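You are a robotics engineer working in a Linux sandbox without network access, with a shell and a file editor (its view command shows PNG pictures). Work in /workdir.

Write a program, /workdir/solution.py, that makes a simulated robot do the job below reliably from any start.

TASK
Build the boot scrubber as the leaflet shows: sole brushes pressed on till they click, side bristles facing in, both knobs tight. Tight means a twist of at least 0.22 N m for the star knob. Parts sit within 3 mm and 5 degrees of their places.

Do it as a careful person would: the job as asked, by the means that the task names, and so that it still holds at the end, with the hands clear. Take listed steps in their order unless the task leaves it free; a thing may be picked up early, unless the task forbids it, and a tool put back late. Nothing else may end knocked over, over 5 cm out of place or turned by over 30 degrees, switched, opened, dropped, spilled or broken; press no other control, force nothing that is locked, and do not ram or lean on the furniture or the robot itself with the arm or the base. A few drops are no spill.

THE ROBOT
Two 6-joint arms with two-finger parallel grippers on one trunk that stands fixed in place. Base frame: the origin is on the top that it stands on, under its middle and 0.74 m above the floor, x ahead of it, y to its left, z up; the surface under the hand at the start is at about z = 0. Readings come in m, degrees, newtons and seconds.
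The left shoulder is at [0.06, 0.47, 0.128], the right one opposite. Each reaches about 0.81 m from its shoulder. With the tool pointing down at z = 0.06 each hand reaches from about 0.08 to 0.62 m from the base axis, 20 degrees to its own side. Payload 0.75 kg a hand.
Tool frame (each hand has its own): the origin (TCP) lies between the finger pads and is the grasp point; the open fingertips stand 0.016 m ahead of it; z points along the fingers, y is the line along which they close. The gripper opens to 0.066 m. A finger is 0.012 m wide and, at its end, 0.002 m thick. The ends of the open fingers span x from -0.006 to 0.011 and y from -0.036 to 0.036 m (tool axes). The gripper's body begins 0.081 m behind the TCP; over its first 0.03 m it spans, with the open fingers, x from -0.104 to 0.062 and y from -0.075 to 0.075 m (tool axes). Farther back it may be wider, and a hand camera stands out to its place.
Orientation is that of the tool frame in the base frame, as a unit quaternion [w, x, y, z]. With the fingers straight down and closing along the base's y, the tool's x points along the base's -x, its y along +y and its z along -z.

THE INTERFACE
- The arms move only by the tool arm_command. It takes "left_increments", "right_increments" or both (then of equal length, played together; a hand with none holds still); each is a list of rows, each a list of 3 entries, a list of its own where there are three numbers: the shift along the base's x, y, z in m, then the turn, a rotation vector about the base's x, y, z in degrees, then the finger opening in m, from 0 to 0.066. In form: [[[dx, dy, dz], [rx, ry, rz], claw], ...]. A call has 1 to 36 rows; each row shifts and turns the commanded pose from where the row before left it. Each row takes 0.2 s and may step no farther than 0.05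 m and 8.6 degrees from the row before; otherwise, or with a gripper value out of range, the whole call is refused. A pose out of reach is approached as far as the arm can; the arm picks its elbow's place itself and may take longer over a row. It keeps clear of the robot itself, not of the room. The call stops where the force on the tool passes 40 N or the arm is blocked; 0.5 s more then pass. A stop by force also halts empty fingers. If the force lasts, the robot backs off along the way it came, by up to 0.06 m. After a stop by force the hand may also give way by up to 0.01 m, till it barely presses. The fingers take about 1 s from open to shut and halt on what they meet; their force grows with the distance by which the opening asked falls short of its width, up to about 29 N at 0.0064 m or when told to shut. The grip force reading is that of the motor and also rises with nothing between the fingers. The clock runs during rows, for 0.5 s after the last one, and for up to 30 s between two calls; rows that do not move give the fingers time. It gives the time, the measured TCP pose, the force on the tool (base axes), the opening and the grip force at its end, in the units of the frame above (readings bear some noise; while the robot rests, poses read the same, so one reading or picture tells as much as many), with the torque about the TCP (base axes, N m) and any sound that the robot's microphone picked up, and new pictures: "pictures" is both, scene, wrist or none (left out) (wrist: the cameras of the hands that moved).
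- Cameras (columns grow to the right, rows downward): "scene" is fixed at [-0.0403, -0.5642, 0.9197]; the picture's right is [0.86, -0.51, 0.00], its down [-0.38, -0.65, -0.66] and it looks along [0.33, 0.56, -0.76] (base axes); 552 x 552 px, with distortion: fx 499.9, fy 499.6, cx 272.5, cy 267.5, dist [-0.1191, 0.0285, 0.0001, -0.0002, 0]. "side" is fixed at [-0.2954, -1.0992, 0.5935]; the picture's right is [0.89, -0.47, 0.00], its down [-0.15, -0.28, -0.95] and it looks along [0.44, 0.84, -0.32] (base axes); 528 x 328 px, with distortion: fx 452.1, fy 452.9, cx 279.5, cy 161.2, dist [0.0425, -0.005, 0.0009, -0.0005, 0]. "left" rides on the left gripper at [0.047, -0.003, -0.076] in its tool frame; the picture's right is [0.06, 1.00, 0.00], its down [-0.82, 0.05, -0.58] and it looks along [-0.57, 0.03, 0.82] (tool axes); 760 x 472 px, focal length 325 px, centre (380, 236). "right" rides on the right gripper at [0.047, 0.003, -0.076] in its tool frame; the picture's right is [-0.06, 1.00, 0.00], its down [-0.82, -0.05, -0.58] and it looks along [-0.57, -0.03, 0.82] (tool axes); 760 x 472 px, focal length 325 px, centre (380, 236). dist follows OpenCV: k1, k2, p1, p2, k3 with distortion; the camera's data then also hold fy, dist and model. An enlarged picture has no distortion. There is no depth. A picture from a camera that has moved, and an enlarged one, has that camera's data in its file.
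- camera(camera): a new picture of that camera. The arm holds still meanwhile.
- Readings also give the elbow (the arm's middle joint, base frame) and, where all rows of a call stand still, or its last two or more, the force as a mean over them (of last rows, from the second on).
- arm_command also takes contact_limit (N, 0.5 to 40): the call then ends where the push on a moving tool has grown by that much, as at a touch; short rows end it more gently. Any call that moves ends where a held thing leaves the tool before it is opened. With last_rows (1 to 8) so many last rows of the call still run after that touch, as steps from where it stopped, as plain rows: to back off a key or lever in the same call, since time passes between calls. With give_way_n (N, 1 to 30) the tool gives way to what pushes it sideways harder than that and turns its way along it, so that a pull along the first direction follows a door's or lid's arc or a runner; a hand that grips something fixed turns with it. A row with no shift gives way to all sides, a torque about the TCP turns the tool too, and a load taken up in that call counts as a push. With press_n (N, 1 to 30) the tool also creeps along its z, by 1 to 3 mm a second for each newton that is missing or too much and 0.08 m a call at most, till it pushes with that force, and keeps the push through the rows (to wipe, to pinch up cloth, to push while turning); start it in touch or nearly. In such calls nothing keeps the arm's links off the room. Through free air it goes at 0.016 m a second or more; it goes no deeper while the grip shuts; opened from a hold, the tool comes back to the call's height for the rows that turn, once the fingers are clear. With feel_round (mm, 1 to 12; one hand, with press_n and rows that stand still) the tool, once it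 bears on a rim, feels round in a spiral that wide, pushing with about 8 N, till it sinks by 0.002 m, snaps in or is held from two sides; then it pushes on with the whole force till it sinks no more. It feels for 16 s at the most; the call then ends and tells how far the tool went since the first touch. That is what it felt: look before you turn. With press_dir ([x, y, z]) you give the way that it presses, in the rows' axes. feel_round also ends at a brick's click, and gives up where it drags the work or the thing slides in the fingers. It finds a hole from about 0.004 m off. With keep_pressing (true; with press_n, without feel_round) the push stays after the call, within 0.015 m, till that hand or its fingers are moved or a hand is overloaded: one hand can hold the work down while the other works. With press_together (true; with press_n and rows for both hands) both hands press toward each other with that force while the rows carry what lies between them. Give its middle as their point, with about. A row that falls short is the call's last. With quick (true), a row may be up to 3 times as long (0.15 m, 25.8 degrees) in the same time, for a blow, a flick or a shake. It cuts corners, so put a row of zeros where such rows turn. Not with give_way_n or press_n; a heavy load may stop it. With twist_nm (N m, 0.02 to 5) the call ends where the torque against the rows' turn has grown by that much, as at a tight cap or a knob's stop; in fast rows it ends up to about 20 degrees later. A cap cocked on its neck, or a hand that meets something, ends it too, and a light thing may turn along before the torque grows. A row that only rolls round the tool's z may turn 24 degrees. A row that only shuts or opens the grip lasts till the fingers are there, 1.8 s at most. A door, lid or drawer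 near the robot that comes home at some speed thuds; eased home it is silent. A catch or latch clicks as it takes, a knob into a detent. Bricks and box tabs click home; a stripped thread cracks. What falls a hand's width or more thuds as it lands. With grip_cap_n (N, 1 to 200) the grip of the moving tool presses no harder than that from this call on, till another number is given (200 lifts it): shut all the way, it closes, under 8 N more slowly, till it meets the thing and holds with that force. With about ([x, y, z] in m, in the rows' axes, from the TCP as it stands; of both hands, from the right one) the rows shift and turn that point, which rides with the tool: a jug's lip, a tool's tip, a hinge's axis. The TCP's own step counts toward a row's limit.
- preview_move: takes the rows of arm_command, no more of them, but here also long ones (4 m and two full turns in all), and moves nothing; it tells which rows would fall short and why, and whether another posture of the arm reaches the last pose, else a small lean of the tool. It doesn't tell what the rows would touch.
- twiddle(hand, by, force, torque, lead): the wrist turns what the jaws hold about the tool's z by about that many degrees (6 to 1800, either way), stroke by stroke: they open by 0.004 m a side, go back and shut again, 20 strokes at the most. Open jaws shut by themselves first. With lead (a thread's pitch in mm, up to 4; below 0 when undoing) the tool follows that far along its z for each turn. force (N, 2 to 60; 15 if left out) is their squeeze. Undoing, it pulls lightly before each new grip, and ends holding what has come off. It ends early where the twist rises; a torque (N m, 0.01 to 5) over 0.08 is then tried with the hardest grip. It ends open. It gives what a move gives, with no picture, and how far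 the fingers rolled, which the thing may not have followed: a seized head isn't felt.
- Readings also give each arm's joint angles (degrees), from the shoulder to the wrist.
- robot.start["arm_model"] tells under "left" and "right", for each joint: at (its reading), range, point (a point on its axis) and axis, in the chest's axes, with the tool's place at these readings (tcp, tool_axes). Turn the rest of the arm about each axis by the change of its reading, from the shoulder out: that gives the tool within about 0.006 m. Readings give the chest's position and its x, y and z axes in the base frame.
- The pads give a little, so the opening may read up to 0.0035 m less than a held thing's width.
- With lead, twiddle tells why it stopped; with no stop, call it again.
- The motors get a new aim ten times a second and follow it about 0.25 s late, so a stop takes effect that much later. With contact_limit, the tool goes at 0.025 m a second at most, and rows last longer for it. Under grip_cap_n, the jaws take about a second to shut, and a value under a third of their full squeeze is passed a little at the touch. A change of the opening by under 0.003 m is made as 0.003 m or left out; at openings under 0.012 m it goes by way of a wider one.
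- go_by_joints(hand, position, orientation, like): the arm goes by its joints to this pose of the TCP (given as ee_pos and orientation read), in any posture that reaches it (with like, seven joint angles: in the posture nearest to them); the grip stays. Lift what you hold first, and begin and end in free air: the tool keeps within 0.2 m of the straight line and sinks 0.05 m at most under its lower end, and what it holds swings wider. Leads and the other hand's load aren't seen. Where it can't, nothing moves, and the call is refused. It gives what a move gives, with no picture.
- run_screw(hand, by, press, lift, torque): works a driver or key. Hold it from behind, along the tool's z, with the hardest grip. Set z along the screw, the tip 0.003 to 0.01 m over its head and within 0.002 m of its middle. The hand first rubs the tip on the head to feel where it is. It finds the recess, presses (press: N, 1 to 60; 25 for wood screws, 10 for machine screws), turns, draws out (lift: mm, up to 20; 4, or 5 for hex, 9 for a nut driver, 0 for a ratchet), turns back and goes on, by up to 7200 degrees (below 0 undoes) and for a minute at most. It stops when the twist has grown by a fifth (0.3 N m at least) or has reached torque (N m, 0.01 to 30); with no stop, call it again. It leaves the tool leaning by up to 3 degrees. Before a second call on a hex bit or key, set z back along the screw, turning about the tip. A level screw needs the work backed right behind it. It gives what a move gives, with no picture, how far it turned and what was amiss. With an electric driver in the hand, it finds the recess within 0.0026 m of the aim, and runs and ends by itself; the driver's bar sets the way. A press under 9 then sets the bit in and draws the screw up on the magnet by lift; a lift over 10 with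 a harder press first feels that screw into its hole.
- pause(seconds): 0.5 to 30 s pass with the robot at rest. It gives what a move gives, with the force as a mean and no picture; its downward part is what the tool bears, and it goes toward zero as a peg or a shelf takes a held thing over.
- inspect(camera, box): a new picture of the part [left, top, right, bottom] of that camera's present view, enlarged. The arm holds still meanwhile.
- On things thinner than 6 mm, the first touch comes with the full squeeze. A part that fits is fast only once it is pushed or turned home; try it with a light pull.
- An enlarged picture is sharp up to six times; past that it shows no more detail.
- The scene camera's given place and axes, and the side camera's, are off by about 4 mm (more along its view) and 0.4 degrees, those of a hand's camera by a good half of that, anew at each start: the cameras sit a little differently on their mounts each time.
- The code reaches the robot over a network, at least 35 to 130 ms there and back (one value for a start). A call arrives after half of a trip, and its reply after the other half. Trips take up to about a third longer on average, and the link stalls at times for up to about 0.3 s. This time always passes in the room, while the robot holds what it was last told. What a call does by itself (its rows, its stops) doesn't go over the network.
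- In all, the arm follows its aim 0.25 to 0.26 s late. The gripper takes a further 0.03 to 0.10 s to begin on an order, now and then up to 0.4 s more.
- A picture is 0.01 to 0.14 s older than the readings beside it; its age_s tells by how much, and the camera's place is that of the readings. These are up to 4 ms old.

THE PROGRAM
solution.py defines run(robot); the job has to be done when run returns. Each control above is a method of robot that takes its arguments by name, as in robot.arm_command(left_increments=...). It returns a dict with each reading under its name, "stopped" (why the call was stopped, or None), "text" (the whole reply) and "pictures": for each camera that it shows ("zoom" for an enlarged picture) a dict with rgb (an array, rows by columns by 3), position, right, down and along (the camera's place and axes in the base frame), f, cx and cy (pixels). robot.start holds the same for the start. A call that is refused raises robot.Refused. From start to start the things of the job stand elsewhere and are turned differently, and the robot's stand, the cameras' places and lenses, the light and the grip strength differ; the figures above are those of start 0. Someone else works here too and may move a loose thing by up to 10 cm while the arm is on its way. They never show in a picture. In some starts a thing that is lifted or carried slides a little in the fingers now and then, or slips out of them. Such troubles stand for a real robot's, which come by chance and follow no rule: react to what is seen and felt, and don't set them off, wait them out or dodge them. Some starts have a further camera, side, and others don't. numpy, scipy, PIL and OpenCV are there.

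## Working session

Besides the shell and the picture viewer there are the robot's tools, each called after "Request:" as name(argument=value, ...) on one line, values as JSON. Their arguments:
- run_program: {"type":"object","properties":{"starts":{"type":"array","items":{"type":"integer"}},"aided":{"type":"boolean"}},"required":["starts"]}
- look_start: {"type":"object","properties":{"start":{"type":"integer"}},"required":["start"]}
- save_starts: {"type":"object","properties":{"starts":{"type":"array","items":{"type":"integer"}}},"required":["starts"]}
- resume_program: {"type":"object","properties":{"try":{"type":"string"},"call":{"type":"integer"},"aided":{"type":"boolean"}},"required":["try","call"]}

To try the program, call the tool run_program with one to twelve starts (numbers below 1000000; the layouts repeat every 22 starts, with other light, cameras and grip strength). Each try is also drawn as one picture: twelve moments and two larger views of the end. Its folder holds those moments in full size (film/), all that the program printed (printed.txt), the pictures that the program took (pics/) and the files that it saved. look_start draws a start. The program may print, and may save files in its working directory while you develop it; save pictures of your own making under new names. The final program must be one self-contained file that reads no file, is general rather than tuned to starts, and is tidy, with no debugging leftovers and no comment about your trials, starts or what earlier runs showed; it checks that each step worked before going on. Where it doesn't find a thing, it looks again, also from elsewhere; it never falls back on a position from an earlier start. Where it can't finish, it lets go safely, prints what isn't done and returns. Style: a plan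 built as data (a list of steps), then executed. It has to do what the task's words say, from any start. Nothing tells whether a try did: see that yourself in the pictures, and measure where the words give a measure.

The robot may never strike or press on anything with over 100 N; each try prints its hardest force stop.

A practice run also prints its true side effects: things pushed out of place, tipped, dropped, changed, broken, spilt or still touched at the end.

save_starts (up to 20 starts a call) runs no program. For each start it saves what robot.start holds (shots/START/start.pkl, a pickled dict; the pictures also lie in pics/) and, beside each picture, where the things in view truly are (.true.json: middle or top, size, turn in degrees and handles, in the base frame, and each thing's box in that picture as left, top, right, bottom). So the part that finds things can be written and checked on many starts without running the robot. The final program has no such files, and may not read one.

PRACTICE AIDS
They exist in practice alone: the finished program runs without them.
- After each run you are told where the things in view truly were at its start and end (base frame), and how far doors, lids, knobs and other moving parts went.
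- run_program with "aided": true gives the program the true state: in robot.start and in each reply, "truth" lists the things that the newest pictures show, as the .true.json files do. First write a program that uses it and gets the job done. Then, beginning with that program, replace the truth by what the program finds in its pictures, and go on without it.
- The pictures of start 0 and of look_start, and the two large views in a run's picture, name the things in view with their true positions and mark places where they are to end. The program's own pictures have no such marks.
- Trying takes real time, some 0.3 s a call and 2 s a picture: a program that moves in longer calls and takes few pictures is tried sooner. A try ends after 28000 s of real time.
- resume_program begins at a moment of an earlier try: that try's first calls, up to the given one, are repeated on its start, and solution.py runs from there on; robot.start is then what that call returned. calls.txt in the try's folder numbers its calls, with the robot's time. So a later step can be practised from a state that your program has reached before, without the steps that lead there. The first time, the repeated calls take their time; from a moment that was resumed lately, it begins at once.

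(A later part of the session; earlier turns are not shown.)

```bash
cd /workdir; cat src/f_bench.py
```

```text
# ---------------------------------------------------------------- what stands where

CALIBRATION_VIEWS = {
    "left": [(0, 78, 0.30), (80, 80, 0.27), (140, 82, 0.27), (-10, 50, 0.30), (-90, 75, 0.28), (-150, 80, 0.27), (-40, 85, 0.25)],
    "right": [(0, 60, 0.30), (-40, 55, 0.30), (30, 55, 0.30), (-10, 35, 0.33), (60, 60, 0.30), (10, 42, 0.28)]}
TOUR = [("left", (0.24, 0.42)), ("left", (0.48, 0.42)), ("left", (0.42, 0.10)), ("right", (0.20, -0.16)), ("right", (0.40, -0.14))]
HUBS = {"left": shift(0.32, 0.36, 0.28) @ DOWN, "right": shift(0.28, -0.50, 0.32) @ DOWN}
PARKED = {"left": HUBS["left"], "right": shift(0.10, -0.90, 0.27) @ turn(Z, -85) @ DOWN}


class Thing:
    def __init__(self, kind):
        self.kind, self.place, self.seat, self.views, self.tries, self.laid = kind, None, None, [], 0, False

    @property
    def fitted(self):
        return self.seat is not None

    @property
    def middle(self):
        return carry(self.place, self.kind.shape.middle)


def first(options):
    return next((option for option in options if option is not None), None)


def zoom_box(picture, camera, points):
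    """The part of a camera's picture that holds these points."""
    matrix = np.array([[picture["f"], 0, picture["cx"]], [0, picture["f"], picture["cy"]], [0, 0, 1]], float)
    local = carry(inv(camera), points)
    local[:, :2] = np.clip(local[:, :2] / np.maximum(local[:, 2:], 0.01), -1.2, 1.2)
    local[:, 2] = 1
    pixels = cv2.projectPoints(local, np.zeros(3), np.zeros(3), matrix, np.array(picture.get("dist", [0] * 5), float))[0][:, 0]
    size = np.array(picture["rgb"].shape[1::-1])
    half = np.minimum(size * max(1 / 6, (np.ptp(pixels, axis=0) / size).max()), size) / 2
    middle = np.clip((pixels.min(0) + pixels.max(0)) / 2, half, size - half)
    return [int(v) for v in (*(middle - half), *(middle + half))]


class Bench:
    """Keeps track of the things on the table by looking, and moves the arms clear of them."""

    def __init__(self, robot):
        self.robot = robot
        self.arms = {side: Arm(robot, side) for side in ("left", "right")}
        self.left, self.right = self.arms.values()
        self.scene = robot.start["pictures"]["scene"]
        self.scene_camera, self.scene_white = camera_pose(self.scene), table_colour(self.scene)
        self.last_overview, self.chance, self.setbacks = [], np.random.default_rng(0), 0
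        self.room = [(shape, np.eye(4)) for shape in (TABLE, WALLS_AND_POLE, NEXT_WORKPLACE)]
        self.frame, self.board, self.holder = Thing(FRAME), Thing(BOARD), Thing(HOLDER)
        self.parts = [Thing(kind) for kind in (YELLOW_SOLE, SIDE_BRUSH, SIDE_BRUSH, BLACK_SOLE, BLACK_SOLE, KNOB, KNOB, BAR)]

    def standing(self, but=()):
        return [thing for thing in (self.frame, self.board, self.holder, *self.parts) if thing.place is not None and thing not in but]

    def soles(self):
        return [part for part in self.parts if part.fitted and part.kind in (YELLOW_SOLE, BLACK_SOLE)]

    def shapes(self, but=()):
        return [(thing.kind.shape, thing.place) for thing in self.standing(but)]

    # ---- pictures

    def masked(self, view, margin):
        return view.without(self.left.body() + self.right.body() + self.room[2:], margin)

    def scene_view(self, points):
        box = zoom_box(self.scene, camera_pose(self.scene), points)
        picture = self.robot.inspect(camera="scene", box=box)["pictures"]["zoom"]
        camera = self.scene_camera @ inv(camera_pose(self.scene)) @ camera_pose(picture)
        return self.masked(View(picture, camera, self.scene_white, (0.3, 0.03)), 5)

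    def overview(self):
        """The work area in two halves, from the scene camera."""
        xs, (low, high) = WORK_AREA
        self.last_overview = [self.scene_view(np.array([(x, y, 0.03) for x in xs for y in ys])) for ys in ((0.15, high), (low, 0.22))]
        return self.last_overview

    def hand_view(self, arm, points=None):
        camera = arm.tool @ arm.lens @ arm.mount
        if points is None:
            picture = self.robot.camera(camera=arm.side)["pictures"][arm.side]
        else:
            picture = self.robot.inspect(camera=arm.side, box=zoom_box(arm.optics, camera, points))["pictures"]["zoom"]
        margin = int((4 if arm.sightings else 14) * picture["f"] / arm.optics["f"])
        return self.masked(View(picture, camera, arm.white, (0.5, 0.12)), margin)

    def viewpoint(self, arm, target, azimuth, elevation, distance, spin=0):
        """Joint angles from which the hand's camera sees the target above the fingertips; None if there are none."""
        sight = (turn(Z, azimuth) @ turn(Y, elevation))[:3, 0]
        tool = turn(sight, spin) @ turn(Z, azimuth) @ turn(Y, elevation + 16 - 90) @ DOWN
        tool[:3, 3] = target - distance * sight - tool[:3, :3] @ arm.lens[:3, 3]
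        return arm.reach(tool)

    def try_travel(self, arm, q):
        """Takes the hand to a posture and opens it there, if that is safe."""
        arm.get_in_step()
        way = self.route(arm, q, 12) if q is not None and self.clearance(arm, q, WIDE) > 0.02 else None
        if way:
            arm.run(way)
            arm.open_to(WIDE)
        return bool(way)

    def look(self, arm, target, distance, azimuths, elevation=62):
        """Views of a point from the hand's camera, as nearly in these directions as the arm can."""
        views, azimuths = [], list(azimuths)
        self.make_room(arm)
        while azimuths:
            options = [(q, azimuth, 2 * abs(aside) + 5 * abs(higher) + 1000 * farther + 40 * arm.strain(q))
                       for azimuth in azimuths for aside in (0, -25, 25, -55, 55) for higher in (0, 12, -12, 24)
                       for farther in (0, 0.06) for spin in range(0, 360, 45) if elevation + higher <= 90
                       for q in [self.viewpoint(arm, target, azimuth + aside, elevation + higher, distance + farther, spin)]
                       if q is not None]
            options.sort(key=lambda option: option[2] + np.abs(option[0] - arm.joints).max() / 2)
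            reached = first(azimuth for q, azimuth, _ in options[:150] if self.try_travel(arm, q))
            if reached is None:
                break
            azimuths.remove(reached)
            views.append(self.hand_view(arm))
        return views

    def tour(self):
        views = []
        for side, (x, y) in TOUR:
            arm, point = self.arms[side], np.array([x, y, 0.02])
            views += self.look(arm, point, 0.3, [heading(point - arm.linkage.shoulder)], 72)
        self.park(self.right)
        return views

    # ---- finding things

    @staticmethod
    def resting_fits(kind, views, fresh, others, area, tries):
        """Fits of a thing lying as it does by itself, each with how far it is from doing so, in mm and degrees."""
        step = max(kind.shape.radius / 10, 0.005)
        spots, level = grid(*area, step), kind.rests[0][0] @ pose(kind.key) @ at(z=4)
        signs = [pick(v.paints[kind.paint] * (1 - v.blind), v.project(spots + level[:3, 3]), cv2.BORDER_CONSTANT) for v in fresh]
        spots = spots[(np.max(signs, axis=0) > 0.6) | (kind.paint == GREEN)]
        for rest, period in kind.rests if len(spots) else ():
            poses = [turn(Z, yaw) @ at(z=4 if kind.fitting else 0) @ rest for yaw in range(0, period, 12)]
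            scores = cover(kind.shape, poses, spots, fresh, kind.halo)
            for _ in range(tries):
                k, i = np.unravel_index(scores.argmax(), scores.shape)
                if scores[k, i] <= 0:
                    break
                guess = sharpen(kind.shape, pose(spots[i]) @ poses[k], fresh, step, kind.halo)
                reaches = (25, 10, 5, 2.5) if kind is BOARD else (10, 5, 2.5, 1.2)
                fit = Fit(kind.shape, guess, views, kind.doubt(guess), others, reaches, guess @ inv(rest))
                afloat = max(0, abs(carry(fit.place, kind.shape.corners)[:, 2].min() / MM - 4) - 7)
                yield fit, afloat + max(0, np.degrees(np.arccos(min(1, fit.place[2, :3] @ rest[2, :3]))) - 7)
                alike = np.abs((np.arange(len(poses)) - k) * 12 % period - period / 2) > period / 2 - 40
                scores[np.ix_(alike, np.linalg.norm(spots - spots[i], axis=1) < 0.04)] = 0

    def tumbled_fits(self, kind, views, others, area):
        """Fits of a thing lying any way up, and perhaps on other things."""
        for guess in Surplus(kind.shape, kind.paint, views, others + self.room[:2]).search(area, self.chance):
            fit = Fit(kind.shape, guess, views, (6, 6), others, (6, 3, 1.5))
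            fit = Fit(kind.shape, fit.place, views, (6, 6), others)
            if fit.quality > 0.55 and carry(fit.place, kind.shape.corners)[:, 2].min() > -0.008:
                yield fit, 3

    def hunt(self, kind, views, area, but=(), tries=3):
        """The likeliest pose of a thing of this kind within the area, other than those known; None if there is none."""
        known = [thing for thing in self.standing(but)
                 if kind.paint in (thing.kind.paint, WOOD) or {kind.paint, thing.kind.paint} == {BLACK, PLASTIC}]
        fresh = [view.without([(thing.kind.shape, thing.place) for thing in known], 2) for view in views]
        others, found = self.shapes(but), []
        fits = list(self.resting_fits(kind, views, fresh, others, area, tries))
        if kind.fitting and (self.setbacks or (area is not WORK_AREA and all(fit.quality < 0.55 for fit, _ in fits))):
            fits += self.tumbled_fits(kind, views, others, area)
        for fit, afloat in fits:
            share, seen = agreement(kind.shape, fit.place, fresh, kind.paint, others)
            hole, hole_seen = agreement(kind.shape, fit.place, fresh, HOLE, others)
            shown = cover(kind.shape, [fit.place], np.zeros((1, 3)), fresh)[0, 0] / kind.shape.radius ** 2 / max(seen, 1)
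            merit = 2.5 * fit.quality + share + min(seen, 1) + shown / 2 + (hole - 0.5) * min(hole_seen, 1) / 2 - afloat / 15
            note("  cand", kind.name, fit.place, fit.quality, share, seen, shown, hole, hole_seen, afloat, merit)  #D
            if fit.quality > 0.35 and share > 0.65 and seen > 0.4:
                found.append((merit, fit.place))
        return max(found, key=lambda f: f[0])[1] if found else None

    def hunt_dropped_bar(self, bar, views, area):
        """The pose of the bar with one end or both in its slots, or else fallen anywhere; None if it is neither."""
        slots = self.frame.place @ at(0, SLOT_Y, PLATE_TOP)
        fits = [Fit(BAR.shape, slots @ at(z=90 * np.sin(np.radians(abs(tilt)))) @ turn(Y, tilt), views, ((5, 1, 3), (2, 2, 1)),
                    self.shapes((bar,)), axes=slots) for tilt in either_way(11)]
        best = max(fits, key=lambda fit: fit.quality)
        note("in slots", [fit.quality for fit in fits], best.place)  #D
        if best.quality > 0.55:
            return best.place
        place = self.hunt(FALLEN_BAR, [view.without(self.room[1:2], 12) for view in views], area, (bar,))
        return place if place is None or place[2, 2] > 0 else place @ OTHER_EDGE_UP

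    def hunt_bar(self, bar, views, area):
        """The pose of the bar, dropped somewhere or else standing in its holder; None if it is neither."""
        if self.setbacks and (place := self.hunt_dropped_bar(bar, views, area)) is not None:
            return place
        place = self.hunt(HELD_BAR, views, area, (bar, self.holder), 6)
        if place is not None:
            self.holder.place = levelled(place)
            return self.holder.place @ at(z=8)
        return None

    def seek(self, thing, views, area=WORK_AREA):
        """Looks for a thing in these views and notes where it is."""
        thing.place = self.hunt_bar(thing, views, area) if thing.kind is BAR else self.hunt(thing.kind, views, area, (thing,))
        note("seek", thing.kind.name, thing.place)  #D
        return thing.place is not None

    def take_stock(self, views):
        """Forgets the loose parts that aren't where they were, and looks for all that are missing."""
        for thing in (self.board, *self.parts):
            if thing.place is not None and not thing.fitted:
                shown = self.holder if thing.kind is BAR and self.holder.place is not None else thing
                share, seen = agreement(shown.kind.shape, shown.place, views, shown.kind.paint, self.shapes((thing, shown)))
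                note("stock", thing.kind.name, share, seen) if thing is self.board else 0  #D
                if seen > 0.3 and share < (0.9 if thing is self.board else 0.6):
                    thing.place = None
        left_of_frame = WORK_AREA[0], (self.frame.place[1, 3] + 0.1, WORK_AREA[1][1])
        for thing in (*self.parts[:-1], self.board, self.parts[-1]):
            if thing.place is None:
                self.seek(thing, views, left_of_frame if thing is self.board else WORK_AREA)

    def survey(self, thorough=False):
        """Takes stock by the scene camera; by the hands' cameras too after a setback, or if a part is still missing."""
        if not (thorough or self.setbacks):
            self.take_stock(self.overview())
        if thorough or self.setbacks or any(part.place is None for part in self.parts):
            self.take_stock(self.tour() + self.overview())

    def find_leaflet(self):
        """Finds the leaflet by its coloured print, to keep clear of it and not to take its pictures for things."""
        del self.room[3:]
        spots, slope = grid(*LEAFLET_AREA, 0.002), turn(Y, -60)
        view = self.scene_view(np.vstack([carry(slope, LEAFLET.corners) + spot for spot in spots[[0, -1]]]))
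        scores = cover(LEAFLET_PRINT, [slope], spots, [view])[0]
        self.room.append((LEAFLET, pose(spots[scores.argmax()]) @ slope))
        note("leaflet", self.room[-1][1], scores.max() * 1e6)  #D

    def sight_frame(self, arm):
        """Takes the frame in the hand's camera as one more sighting for the calibration."""
        view, guess = self.hand_view(arm), self.frame.place
        view.slack = (0.01, 0.001)
        for step in (0.012,) if arm.sightings else (0.03, 0.012):
            guess = sharpen(FRAME.shape, guess, [view], step)
        fit = Fit(FRAME.shape, guess, [view], (20, 5), reaches=(20, 10, 5, 2.5))
        note("sight", arm.side, fit.quality, offset(fit.place, self.frame.place) * 1000)  #D
        if fit.quality > 0.5:
            weight = np.linalg.cholesky(np.linalg.inv(fit.covariance + np.diag(spread(0.4, 0.15) ** 2))).T
            arm.sightings.append((arm.q, arm.reading @ arm.lens, inv(view.camera) @ fit.place, weight))
            self.frame.place = calibrate(list(self.arms.values()), self.frame.place)

    def get_bearings(self):
        """Finds the frame, calibrates both arms and the scene camera on it, and finds the parts."""
        self.park(self.right)
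        self.find_leaflet()
        if not self.seek(self.frame, self.overview()) and not self.seek(self.frame, self.tour()):
            raise Setback("the frame wasn't found")
        found = self.frame.place
        for arm in self.arms.values():
            arm.sightings = []
        for arm in (self.right, self.left):
            middle = self.frame.place[:3, 3]
            ahead = heading(middle - arm.linkage.shoulder)
            for azimuth, elevation, distance in CALIBRATION_VIEWS[arm.side]:
                if self.try_travel(arm, self.viewpoint(arm, middle, ahead + azimuth, elevation, distance)):
                    self.sight_frame(arm)
            if len(arm.sightings) < 3:
                raise Setback(f"the {arm.side} hand's camera didn't show the frame")
            arm.measure_play()
            self.park(arm)
        view = self.scene_view(carry(self.frame.place, FRAME.shape.corners))
        still = Fit(FRAME.shape, found, [view], FRAME.doubt(found))
        note("still", still.quality, e6(still.place, found))  #D
        if still.quality < 0.3 or apart(still.place, found)[0] > 0.008:
            raise Setback("the frame has moved")
        view.slack = (0.01, 0.001)
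        seen = Fit(FRAME.shape, sharpen(FRAME.shape, self.frame.place, [view], 0.012), [view], (10, 0.6))
        fit = Fit(FRAME.shape, self.frame.place, [view.seen_from(self.frame.place @ inv(seen.place) @ view.camera, (6, 0.4))],
                  (0.01, 0.001), reaches=(2.5, 1.2))
        note("scene", seen.quality, fit.quality, offset(fit.cameras[0], view.camera) * 1000)  #D
        if fit.quality > 0.4:
            self.scene_camera = fit.cameras[0] @ inv(view.camera) @ self.scene_camera
        self.find_leaflet()
        self.survey(thorough=True)

    # ---- moving about

    def gaps(self, arm, q, opening, but=(), load=None):
        """The gaps between the arm in this posture, with its load, and each other thing."""
        body = arm.body(q, opening)
        if load is not None:
            body.append((load[0].kind.shape, body[3][1] @ load[1]))
            but = (*but, load[0])
        links, rest = (np.vstack([carry(place, shape.probes) for shape, place in part]) for part in (body[1:3], body[3:]))
        other = self.right if arm is self.left else self.left
        points = np.vstack([links, rest])
        return np.array([shape.gap(place, points) for shape, place in self.room + self.shapes(but) + other.body()] +
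                        [BASE_BERTH.gap(body[0][1], rest), UPPER_LINK.gap(body[1][1], rest)])

    def clearance(self, *posture, **more):
        return self.gaps(*posture, **more).min()

    def route(self, arm, q, effort):
        """A way to a posture that keeps clear of everything, found within so many tries; None if none is."""
        start, hub = arm.joints, arm.reach(HUBS[arm.side])

        ends = [(arm.linkage.tool(posture), self.gaps(arm, posture, arm.opening, load=arm.load)) for posture in (start, q)]

        def safe(posture):
            """The gaps may be as narrow as at an end of the way, but have to widen with the distance from there."""
            tool = arm.linkage.tool(posture)
            needed = [max(gaps.min(), 0) - MM + 0.1 * far + np.minimum(0, gaps + 0.4 * far)
                      for end, gaps in ends for far in [apart(tool, end)[0]]]
            return (self.gaps(arm, posture, arm.opening, load=arm.load) > np.min(needed, axis=0).clip(max=0.015)).all()

        @functools.cache
        def clear(i, j):
            way = [stops[i], *arm.sweep(stops[i], stops[j])]
            postures = [posture for k, (a, b) in enumerate(itertools.pairwise(way))
                        for posture in np.linspace(a, b, 7 if i == 0 and k < 2 else 3)[1:]]
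            return all(safe(posture) for posture in self.chance.permutation(postures))

        def drawn_back(tool):
            inward = unit((arm.linkage.shoulder - tool[:3, 3]) * (1, 1, 0))
            return [arm.reach(pose(up * Z + back * inward) @ tool) for up in (0.03, 0.07, 0.12) for back in (0, 0.06, 0.14)]

        stops = [start, q]
        if clear(0, 1):
            return arm.sweep(start, q)
        blends = self.chance.dirichlet((0.6, 0.6, 0.6), effort) @ [start, q, hub] + self.chance.normal(0, 10, (effort, 6))
        spare = [hub, *drawn_back(ends[0][0]), *drawn_back(ends[1][0]), *np.clip(blends, EASY_LOW, EASY_HIGH)]
        stops += [posture for posture in spare if posture is not None and safe(posture)]
        lengths = np.abs(np.array(stops)[:, None] - stops) @ (1, 1, 1, 0.5, 0.5, 0.2) + 20
        for _ in range(effort):
            path, after = [0], dijkstra(lengths, indices=1, return_predecessors=True)[1]
            while path[-1] not in (1, -9999):
                path.append(after[path[-1]])
            if path[-1] != 1:
                break
            blocked = first(leg for leg in itertools.pairwise(path) if not clear(*leg))
            if blocked is None:
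                note("route", len(path), _)  #D
                return [posture for i, j in itertools.pairwise(path) for posture in arm.sweep(stops[i], stops[j])]
            lengths[blocked] = lengths[blocked[::-1]] = np.inf
        return None

    def travel(self, arm, tool, opening=None):
        """Takes the hand to a pose; the fingers narrow to the opening before it sets out, or widen to it once it is there."""
        opening = opening or arm.claw
        arm.open_to(min(opening, arm.claw))
        arm.get_in_step()
        q = arm.reach(tool, SLACK)
        way = None if q is None else self.route(arm, q, 20) or self.route(arm, q, 120)
        if way is None:
            note("noway", arm.side, arm.joints, q); keep(self, q=q)  #D
            raise Setback("there is no clear way")
        arm.run(way)
        arm.open_to(opening)

    def draw_back(self, arm):
        """Backs the hand off along its fingers, or else straight up, as far as that takes it into nothing."""
        needed = self.gaps(arm, arm.joints, arm.opening).clip(max=0.008) - MM
        postures = [arm.reach(pose(far * way) @ arm.tool, SLACK) for far in (0.05, 0.025) for way in (-arm.tool[:3, 2], Z)]
        q = first(q for q in postures if q is not None and np.abs(q - arm.joints).max() < 45
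                  and (self.gaps(arm, q, arm.opening) > needed).all())
        arm.follow([arm.joints] if q is None else arm.sweep(arm.joints, q))

    def park(self, arm):
        if apart(arm.tool, PARKED[arm.side])[0] > 0.03:
            self.travel(arm, PARKED[arm.side])

    def make_room(self, arm):
        self.park(self.right if arm is self.left else self.left)
```

```bash
cd /workdir; cat src/e_arm.py; cat src/c_parts.py
```

```text
# ---------------------------------------------------------------- one arm

WIDE, STILL, ROLL = 0.066, np.zeros(6), np.eye(6)[5]
EASY_LOW, EASY_HIGH = np.array([-120, -52, 27, -115, 18, -168]), np.array([120, 66, 165, 115, 121, 168])
SLACK, USUAL_PLAY = np.array([10, 3, 10, 15, 10, 4]), np.array([0.1, 0.8, 0.35, 0.1, 0.2, 0.1])


class Setback(Exception):
    """A move or a check went wrong; the step may be tried afresh."""


def between(a, b, share):
    return nudged(a, share * offset(b, a))


class Arm:
    """Moves one arm by its true pose: the readings are put right by the calibration, the joints' play is taken up."""

    def __init__(self, robot, side):
        self.robot, self.side = robot, side
        model = robot.start["arm_model"][side]
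        self.linkage = Linkage(np.add(robot.start["chest position"], model["point"][1]))
        self.zeros, self.mount, self.clicks = np.zeros(6), np.eye(4), 0
        self.absorb(robot.start)
        self.claw, self.aim, self.lag, self.play = WIDE, self.q.copy(), np.zeros(6), USUAL_PLAY
        picture = robot.start["pictures"][side]
        self.lens, self.white = inv(self.reading) @ camera_pose(picture), table_colour(picture)
        self.optics = picture
        self.sightings, self.load, self.in_step = [], None, False

    def absorb(self, reply):
        def read(name):
            return reply[f"{self.side}_{name}"]
        w, x, y, z = read("orientation")
        self.reading = pose(read("ee_pos"), Rotation.from_quat([x, y, z, w]).as_matrix())
        self.q = np.delete(read("joint angles"), 2)
        exact = self.linkage.joints(self.reading, self.q)
        if exact is not None and np.abs(exact - self.q).max() < 0.5:
            self.q = exact
        self.opening, self.twist = read("opening"), -self.reading[:3, 2] @ read("moment")
        heard = str(reply.get("heard"))
        self.clicks += heard.count("snap") - heard.count("pop")
        self.force = np.array(read("ft_force"))  #D
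        return reply

    def truly(self, q, reading, zeros=None):
        """The true pose of something on the hand, from its pose as read."""
        return self.linkage.tool(q + (self.zeros if zeros is None else zeros)) @ inv(self.linkage.tool(q)) @ reading

    @property
    def tool(self):
        return self.truly(self.q, self.reading)

    @property
    def joints(self):
        return self.q + self.zeros

    def body(self, q=None, opening=None):
        upper, fore, tool = self.linkage.links(self.joints if q is None else q)
        return [(BASE, pose(self.linkage.shoulder)), (UPPER_LINK, upper), (FORE_LINK, fore),
                *hand(self.tool if q is None else tool, self.opening if opening is None else opening)]

    def reach(self, tool, slack=0):
        """Joint angles for a pose, well inside the arm's range; None if there are none."""
        q = self.linkage.joints(tool)
        return q if q is not None and (q > EASY_LOW - slack).all() and (q < EASY_HIGH + slack).all() else None

    def allows(self, tool, opening):
        """Whether the robot, which keeps the hand well away from its own base, would take the tool to a pose."""
        offside = (self.linkage.shoulder - tool[:3, 3]) * (1, 1, 0)
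        if np.linalg.norm(offside) > 0.2:
            return True
        aim = pose(0.002 * unit(offside)) @ self.linkage.tool(self.reach(tool) - self.zeros + self.lag)
        row = offset(aim, self.linkage.tool(self.aim))
        reply = self.robot.preview_move(**{f"{self.side}_increments": [[row[:3].tolist(), np.degrees(row[3:]).tolist(), opening]]})
        note("preview", tool, opening, reply["text"][-110:])  #D
        return "no clear posture" not in reply["text"]

    @staticmethod
    def strain(q):
        """How near a posture is to the ends of the arm's range: 0 for not at all."""
        return float((ramp(np.minimum(q - EASY_LOW, EASY_HIGH - q), 25, 0) ** 2).sum())

    def line(self, target, pace):
        """Joint angles along the straight way to a pose, a row for each pace, slowing down at the end."""
        q, origin, way = self.joints, self.tool, []
        distance, angle = apart(target, origin)
        count = int(max(distance / pace, angle / min(6.0, pace * 400))) + 1
        for k in range(1, count + 1):
            q = self.linkage.joints(between(origin, target, np.sin(np.pi / 2 * k / count)), q)
            if q is None or (q < JOINT_LOW).any() or (q > JOINT_HIGH).any():
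                raise Setback("a pose is out of reach")
            way.append(q)
        return way

    def sweep(self, start, end):
        """Joint angles evenly from one posture to another, slowing down at the end."""
        length = max(np.abs(end - start).max() / 7, apart(self.linkage.tool(start), self.linkage.tool(end))[0] / 0.04)
        return [start + (end - start) * np.sin(np.pi / 2 * share) for share in np.linspace(0, 1, int(1.4 * length) + 3)[1:]]

    def command(self, rows, **options):
        for start in range(0, len(rows), 36):
            part = [[row[:3].tolist(), np.degrees(row[3:]).tolist(), self.claw] for row in rows[start:start + 36]]
            reply = self.absorb(self.robot.arm_command(**{f"{self.side}_increments": part}, **options))
            if "out of reach" in reply["text"]:
                reply["stopped"] = reply["stopped"] or "a pose is out of reach"
            if reply["stopped"] or "press_n" in options:
                self.aim, self.in_step = self.q + self.lag, False
            if reply["stopped"]:
                break
        return reply

    def get_in_step(self):
        """Sets the robot's commanded pose outright, in free air: after a stop or a press it is only roughly known."""
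        if not self.in_step:
            aim = self.q + self.lag
            tool = self.linkage.tool(aim)
            with contextlib.suppress(self.robot.Refused):
                self.absorb(self.robot.go_by_joints(hand=self.side, position=tool[:3, 3].tolist(), like=np.insert(aim, 2, 0).tolist(),
                                                    orientation=np.roll(Rotation.from_matrix(tool[:3, :3]).as_quat(), 1).tolist()))
                note("in step", aim - self.q)  #D
                self.aim, self.in_step = aim, True
            self.in_step or note("REFUSED in step")  #D

    def aim_at(self, aim):
        """The rows that take the joints' aim to a new one."""
        row = offset(self.linkage.tool(aim), self.linkage.tool(self.aim))
        count = int(max(np.linalg.norm(row[:3]) / 0.049, np.degrees(np.linalg.norm(row[3:])) / 8.5)) + 1
        self.aim = aim
        return [row / count] * count

    def follow(self, way, free=True, **options):
        """Runs through true joint angles, one row each. Each joint is led by its lag, and by its play the way it turns.

        After a free move, one that touches nothing, the lag is learnt anew.
        """
        origin, last, rows, sense = self.q, self.q, [], np.zeros(6)
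        for q in way:
            step = q - self.zeros - last
            step[np.abs(step) < np.where(step * sense > 0, 0, 0.06 + self.play / 5)] = 0
            last, sense = last + step, np.where(step == 0, sense, np.sign(step))
            slack = np.clip(self.aim - last - self.lag, -self.play, self.play)
            rows += self.aim_at(last + self.lag + np.where(sense == 0, slack, sense * self.play))
        reply = self.command(rows + [STILL] * 2, **options)
        if free and self.in_step:
            lead = self.aim - self.q
            lag = np.where(sense != 0, lead - sense * self.play, np.clip(self.lag, lead - self.play, lead + self.play))
            self.lag = self.lag + (lag - self.lag) * (0.9 if np.abs(last - origin).max() > 10 else 0.4)
        return reply

    def measure_play(self):
        """Rocks all joints to and fro a little."""
        middle, leads = self.joints, []
        for side in (1, -1, 1):
            self.run(self.sweep(self.joints, middle + side * np.array([1.5, 1.5, -1.5, 2, 2, 2])))
            leads.append(self.aim - self.q)
        self.play = 0.3 * USUAL_PLAY + 0.3 * np.abs((leads[0] + leads[2]) / 2 - leads[1])
        self.lag = (leads[1] + leads[2]) / 2
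        note("play", self.side, self.play, leads[0] - leads[2])  #D

    def run(self, way, **options):
        reply = self.follow(way, **options)
        if reply["stopped"]:
            raise Setback(f"the {self.side} arm was stopped: {reply['stopped']}")

    def go(self, target, pace=0.02, **options):
        self.run(self.line(target, pace), **options)

    def close_in(self, target, way, distances, **options):
        """Comes to a pose along a direction in stages, each of which makes up for the last one's miss."""
        for distance in distances:
            self.go(pose(-distance * MM * way) @ target, 0.005, **options)

    def relax(self):
        """Stops pressing on what the tool touches."""
        self.follow([self.joints], free=False)

    def press(self, force, rows=(STILL,) * 10, **options):
        """Pushes straight down with this force."""
        return self.command(list(rows), press_n=force, press_dir=[0, 0, -1], **options)

    @property
    def wound(self):
        """The wrist's roll in degrees, rising the way that a screw is tightened."""
        return self.q[5] * self.linkage.mirror

    def roll(self, degrees, **options):
        """Turns the wrist alone, the way that a screw is tightened."""
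        count = int(abs(degrees) / 8) + 1
        row = np.r_[0, 0, 0, self.linkage.tool(self.aim)[:3, 2] * np.radians(degrees / count)]
        self.aim = self.aim + ROLL * degrees * self.linkage.mirror
        return self.command([row] * count + [STILL] * 2, **options)

    def centre_on(self, q):
        """Aims all joints but the roll at a posture with no lead for their play, which a rolling wrist shakes out."""
        self.command(self.aim_at(np.where(ROLL, self.aim, q - self.zeros + self.lag)))

    def fingers(self, opening):
        self.claw = float(np.clip(opening, 0, WIDE))
        self.command([STILL] * 3)

    def open_to(self, opening):
        if abs(opening - self.claw) > 0.002:
            self.fingers(opening)


def calibrate(arms, landmark):
    """Solves for the arms' joint zeros and camera seats from their sightings of a landmark; gives its pose."""
    landmark = levelled(landmark)
    doubts = np.r_[spread((30, 30, 0.5), (0.1, 0.1, 5)), np.tile(np.r_[1.2, 0.6, 0.6, 3, 3, 3, spread(2.5, 0.25)], len(arms))]

    def misses(x):
        values, out = x * doubts, [x]
        place = nudged(landmark, values[:6])
        for arm, own in zip(arms, values[6:].reshape(-1, 12)):
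            mount = nudged(np.eye(4), own[6:])
            out += [weight @ offset(arm.truly(q, camera, own[:6]) @ mount @ seen, place)
                    for q, camera, seen, weight in arm.sightings]
        return np.concatenate(out)

    values = least_squares(misses, np.zeros(len(doubts)), loss="soft_l1", f_scale=2.0, xtol=1e-4).x * doubts
    for arm, own in zip(arms, values[6:].reshape(-1, 12)):
        arm.zeros, arm.mount = own[:6], nudged(np.eye(4), own[6:])
    return nudged(landmark, values[:6])


# ---------------------------------------------------------------- the kit, in mm

PLATE_TOP, PIN_TOP, POST_TOP, PEDESTAL_TOP, STUD_TOP = 8.0, 20.0, 42.5, 60.0, 122.2
ROW_Y, PIN_GAP, STUD_X, SLOT_Y = 18.0, 50.0, 100.0, -88.0
SOLE_TOP, SIDE_HALF, KNOB_TOP, BAR_TOP, BOARD_TOP = 45.0, 25.0, 29.0, 60.0, 8.0
DOWN = turn(Y, 180)


def at(x=0.0, y=0.0, z=0.0):
    return shift(x * MM, y * MM, z * MM)


def frame_shape():
    solids = [block((-129.7, 129.7), (-104.8, 104.8), (2.5, PLATE_TOP), GREEN)]
    for s in (-1, 1):
        solids += [block((s * 89.7, s * 111.4), (ROW_Y - 29.7, ROW_Y + 29.7), (PLATE_TOP, PEDESTAL_TOP), GREEN),
                   block((s * 111.4, s * 116.3), (ROW_Y - 29.7, ROW_Y + 29.7), (PLATE_TOP, 76.5), GREEN),
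                   block((s * 80.3, s * 97.7), (SLOT_Y - 8.8, SLOT_Y - 3.15), (PLATE_TOP, POST_TOP), GREEN),
                   block((s * 80.3, s * 97.7), (SLOT_Y + 3.15, SLOT_Y + 8.8), (PLATE_TOP, POST_TOP), GREEN),
                   block((s * 91.2, s * 97.7), (SLOT_Y - 3.15, SLOT_Y + 3.15), (PLATE_TOP, POST_TOP), GREEN),
                   rod(s * STUD_X, ROW_Y, 4, (PEDESTAL_TOP, STUD_TOP - 1.5), STEEL),
                   rod(s * STUD_X, ROW_Y, 4, (STUD_TOP - 1.5, STUD_TOP), STEEL, taper=0.7)]
        solids += [rod(x, ROW_Y + s * PIN_GAP, 3.6, (PIN_TOP - 2, PIN_TOP), STEEL, taper=0.7, ragged=0.4)
                   for x in (-PIN_GAP, 0, PIN_GAP)]
    return Shape(solids)


def sole_shape(paint):
    """The back lies on z = 0, the bristles point up, y runs along it."""
    return Shape([block((-17, 17), (-75, 75), (0, 18), WOOD),
                  block((-13.5, 13.5), (-71.5, 71.5), (18, SOLE_TOP), paint, top=((-14.7, 14.7), (-72, 72)), ragged=0.8)])


def side_shape():
    """The hole runs along z, the bristles point along x."""
    return Shape([block((-11, 11), (-75, 75), (-SIDE_HALF, SIDE_HALF), WOOD),
                  block((11, 42), (-72.3, 72.3), (-21.7, 21.7), BLUE, ragged=0.8),
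                  rod(0, 0, 4.5, (-SIDE_HALF - 0.3, SIDE_HALF + 0.3), HOLE)])


def knob_shape():
    """The hub stands on z = 0, a lobe points along x."""
    lobe = np.array([(12.8, -7.4), (19.7, -2.1), (19.7, 2.1), (12.8, 7.4)])
    lobes = [lobe @ turn(Z, 60 * k)[:2, :2].T for k in range(6)]
    star = [Solid(outline, outline, (17, KNOB_TOP - 0.5), PLASTIC) for outline in [[lobe[0] for lobe in lobes], *lobes]]
    return Shape([rod(0, 0, 10.5, (0, 17), PLASTIC), *star, rod(0, 0, 4.2, (-0.4, 0), HOLE)], 1.5)


OTHER_EDGE_UP = at(z=BAR_TOP) @ turn(X, 180)


def bar_solids(z):
    return [block((-90, 90), (-2.4, 2.4), (z, z + BAR_TOP - 0.3), GLOSS),
            block((-90, 90), (-2.4, 2.4), (z + BAR_TOP - 0.3, z + BAR_TOP), SHINE)]


class Grip:
    """A way to hold a thing: the tool's pose in the thing's axes, the width between the pads in mm, and a cost.

    Where the closing fingers tip the thing up, held is the tool's pose after that, and gape the opening that goes round it.
    """

    def __init__(self, tool, width, cost, held=None, gape=None):
        self.tool, self.width, self.cost = tool, width * MM, cost
        self.held, self.gape = tool if held is None else held, (gape or width) * MM


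def astride(centre, closing, approach, depth):
    """The tool's pose with its pads on either side of a point, its fingertips that far past the point."""
    y, z = np.array(closing, float), np.array(approach, float)
    return pose(np.array(centre) * MM, np.c_[np.cross(y, z), y, z]) @ at(z=depth - 16)


def grips_across(centre, closing, approach, width, depth, offsets, pitches, cost=0.0, lean=0):
    """Grips along a long thing, both ways round, with the hand pitched along it and perhaps leaning to one side."""
    along = np.cross(closing, approach)
    closing, approach = carry(turn(along, lean), [closing, approach])
    return [Grip(astride(centre + along * aside, closing * flip, carry(turn(closing, pitch), approach), depth),
                 width, cost + abs(aside) / 20 + abs(pitch) / 15 + abs(lean) / 10)
            for aside in offsets for pitch in pitches for flip in (1, -1)]


def either_way(*values):
    return [0, *(sign * value for value in values for sign in (-1, 1))]


def rough_brush_grips(shape):
    size = (shape.box[1] - shape.box[0]) / MM
    return [grip for closing, approach in ((X, Z), (X, -Z), (Z, X), (Z, -X)) for lean in either_way(12, 24)
            for grip in grips_across(shape.middle / MM + approach * (12 + abs(lean) / 4 - abs(size @ approach) / 2), closing, approach,
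                                     size @ closing, 0, either_way(20, 40, 58), either_way(18, 36), 3, lean)]


def knob_grips(azimuths, pitches, height, depth, width, cost):
    """Grips with the fingers closing across the knob, in these directions, and the hand slanting to either side."""
    return [Grip(astride((0, 0, height), way, carry(turn(way, s * pitch), -Z), depth), width, cost)
            for azimuth in azimuths for way in [turn(Z, azimuth)[:3, 0]] for pitch in pitches for s in ((-1, 1) if pitch else (1,))]


def rough_knob_grips():
    azimuths = range(0, 360, 15)
    return [*knob_grips(azimuths, range(30, 121, 15), 23, 4, 38, 2), *knob_grips(azimuths, range(75, 121, 15), 6, 4, 21, 2.5),
            *(grip for azimuth in azimuths for lean in either_way(15)
              for grip in grips_across((0, 0, KNOB_TOP / 2), Z, turn(Z, azimuth)[:3, 0], KNOB_TOP, 0, (0,), (0,), 3, lean))]


def bar_grips():
    """Grips by the faces at either long edge; those that lean tip the bar up about its other edge."""
    return [Grip(flip @ at(z=12) @ turn(X, lean) @ at(z=-12) @ grip.tool, 5, grip.cost + abs(lean) / 4, grip.tool, 5 + 1.6 * abs(lean))
            for depth, cost, leans in ((14, 0, either_way(15, 29)), (9, 3, either_way(15, 29)), (4.5, 8, (0,))) for lean in leans
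            for grip in grips_across((0, 0, BAR_TOP - depth), Y, -Z, 5, depth, either_way(15, 25), either_way(12, 24, 34), cost)
            for flip in (np.eye(4), OTHER_EDGE_UP)]


def bar_edge_grips():
    return [grip for side in (-1, 1) for lean in either_way(15, 30)
            for grip in grips_across((0, 0, BAR_TOP / 2), Z, side * Y, BAR_TOP * np.cos(np.radians(lean)), abs(lean) / 2 - 0.3,
                                     either_way(15, 30), either_way(15, 30), 0, lean)]


class Kind:
    """What a sort of thing looks like, how it can lie, and how it can be held.

    rests: the ways it lies by itself, each with the turn about the upright after which it looks the same.
    twins: the turns that leave it as it is.
    fitting: the grips that suit fitting it; turning: grips to turn it over; rough: grips that get it out of a tight spot.
    stages: the ways to set it down that lead on to fitting it, the best first.
    """

    def __init__(self, name, shape, paint, key, rests, twins=(), fitting=(), turning=(), stages=(), rough=(), halo=0.025, back_off=50):
        self.name, self.shape, self.paint, self.halo = name, shape, paint, halo
        self.key, self.back_off = np.array(key) * MM, at(z=-back_off)
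        self.rests = [(self.lying(rotation), period) for rotation, period in rests]
        self.twins, self.fitting, self.grips = [np.eye(4), *twins], list(fitting), [*fitting, *turning]
        self.stages, self.rough = [[self.lying(rotation) for rotation in stage] for stage in stages], list(rough)

    def doubt(self, place, height=4.0):
        """How far it may be from a pose at rest, in mm and degrees, along the axes that it has in that rest."""
        if not self.fitting:
            return (8, 8, 1), (0.5, 0.5, 6)
        bristles_up = self.key[2] > 0.03 and place[2, 2] > 0.9
        return (6, 6, height), (height / 4, 0.1, 6) if bristles_up else (height, height, 6)

    def settled(self, place):
        """The pose that it tips into when let go at this one."""
        up = max((rest[2, :3] @ twin[:3, :3] for rest, _ in self.rests for twin in self.twins), key=lambda up: up @ place[2, :3])
        if up @ place[2, :3] < 0.6:
            return place
        corners = carry(place, self.shape.corners)
        pivot, axis = corners[corners[:, 2].argmin()], np.cross(place[:3, :3] @ up, Z)
        return pose(pivot) @ turn(unit(axis), np.degrees(np.arcsin(np.linalg.norm(axis)))) @ pose(-pivot) @ place

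    def lying(self, rotation):
        """The pose in which it rests on z = 0 with its key point over the origin."""
        x, y, _ = carry(rotation, self.key)
        return shift(-x, -y, -carry(rotation, self.shape.corners)[:, 2].min()) @ rotation


def sole_kind(name, paint):
    turning = [grip for centre, closing, approach, width, depth in (
        ((9, 0, 22.5), Z, -X, 45, 7), ((-9, 0, 22.5), Z, X, 45, 7), ((0, 0, 5), X, Z, 34, 7))
        for grip in grips_across(centre, closing, approach, width, depth, either_way(12, 24), either_way(12, 24))]
    return Kind(name, sole_shape(paint), paint, (0, 0, 32), [(np.eye(4), 180), (turn(Y, 92), 360)], [turn(Z, 180)],
                grips_across((0, 0, SOLE_TOP - 11), X, -Z, 32, 11, either_way(12, 24, 36), either_way(12, 24)), turning,
                [[np.eye(4)], [turn(Y, 32), turn(Y, -32)], [turn(Y, 120), turn(Y, -120)]], rough_brush_grips(sole_shape(paint)))


UPRIGHT = [(np.eye(4), 360)]
FRAME = Kind("frame", frame_shape(), GREEN, (0, 0, 0), UPRIGHT, halo=None)
YELLOW_SOLE, BLACK_SOLE = sole_kind("yellow sole brush", YELLOW), sole_kind("black sole brush", BLACK)
SIDE_BRUSH = Kind(
    "side brush", side_shape(), BLUE, (27, 0, 0), [(np.eye(4), 360), (turn(Y, -90), 180)], [turn(X, 180)],
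    [grip for s in (-1, 1) for grip in grips_across((16, 0, s * 13), X, -s * Z, 54, 11, either_way(15), either_way(12, 24, 34))],
    [*grips_across((31, 0, 0), Z, -X, 45, 11, either_way(15), either_way(12, 24)),
     *grips_across((0, 0, 0), Z, X, 50, 11, either_way(15), either_way(12, 24))],
    [[np.eye(4), turn(X, 180)], [turn(Y, tilt) @ turn(X, flip) for tilt in (-28, 28) for flip in (0, 180)]],
    rough_brush_grips(side_shape()))
VALLEYS, LOBES, SLANTS = np.arange(30, 360, 60), np.arange(0, 360, 60), (25, 35, 45, 55)
KNOB = Kind(
    "star knob", knob_shape(), PLASTIC, (0, 0, 20), [(np.eye(4), 60), (turn(X, 180), 60), (turn(X, 66), 360), (turn(X, 90), 360)],
    [turn(Z, lobe) for lobe in LOBES[1:]], knob_grips(VALLEYS, (0,), 23, 9, 36, 0),
    [*knob_grips(VALLEYS, SLANTS, 23, 7, 36, 0.5), *knob_grips(LOBES, SLANTS, 23, 7, 40, 1),
     *knob_grips([*VALLEYS, *LOBES], (125, 135), 1.5, 5, 21, 1)],
    [[np.eye(4)], [turn(X, 77) @ turn(Z, 30 * k) for k in range(12)]], rough_knob_grips(), back_off=36)
FLAT = [(turn(X, 90), 180)]
BAR = Kind("mud bar", Shape(bar_solids(0)), SHINE, (0, 0, 30), [*FLAT, (turn(X, -90), 180)], [turn(Z, 180)], bar_grips(),
           rough=bar_edge_grips())
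FALLEN_BAR = Kind("fallen mud bar", Shape([block((-90, 90), (-2.4, 2.4), (0, BAR_TOP), SHINE)]), SHINE, (0, 0, 30), FLAT,
                  fitting=BAR.fitting, halo=None)
HOLDER = Kind("bar holder", Shape([block((-70, 70), (s * 2.8, s * 18), (0, 22), WOOD) for s in (-1, 1)]), WOOD, (0, 10, 22), UPRIGHT)
HELD_BAR = Kind("mud bar in its holder", Shape(HOLDER.shape.solids + bar_solids(8)), WOOD, (0, 10, 22), UPRIGHT)
BOARD = Kind("board", Shape([block((-85, 85), (-120, 120), (0, BOARD_TOP), WOOD)]), WOOD, (0, 0, 0), [(np.eye(4), 180)], halo=0.2)
```

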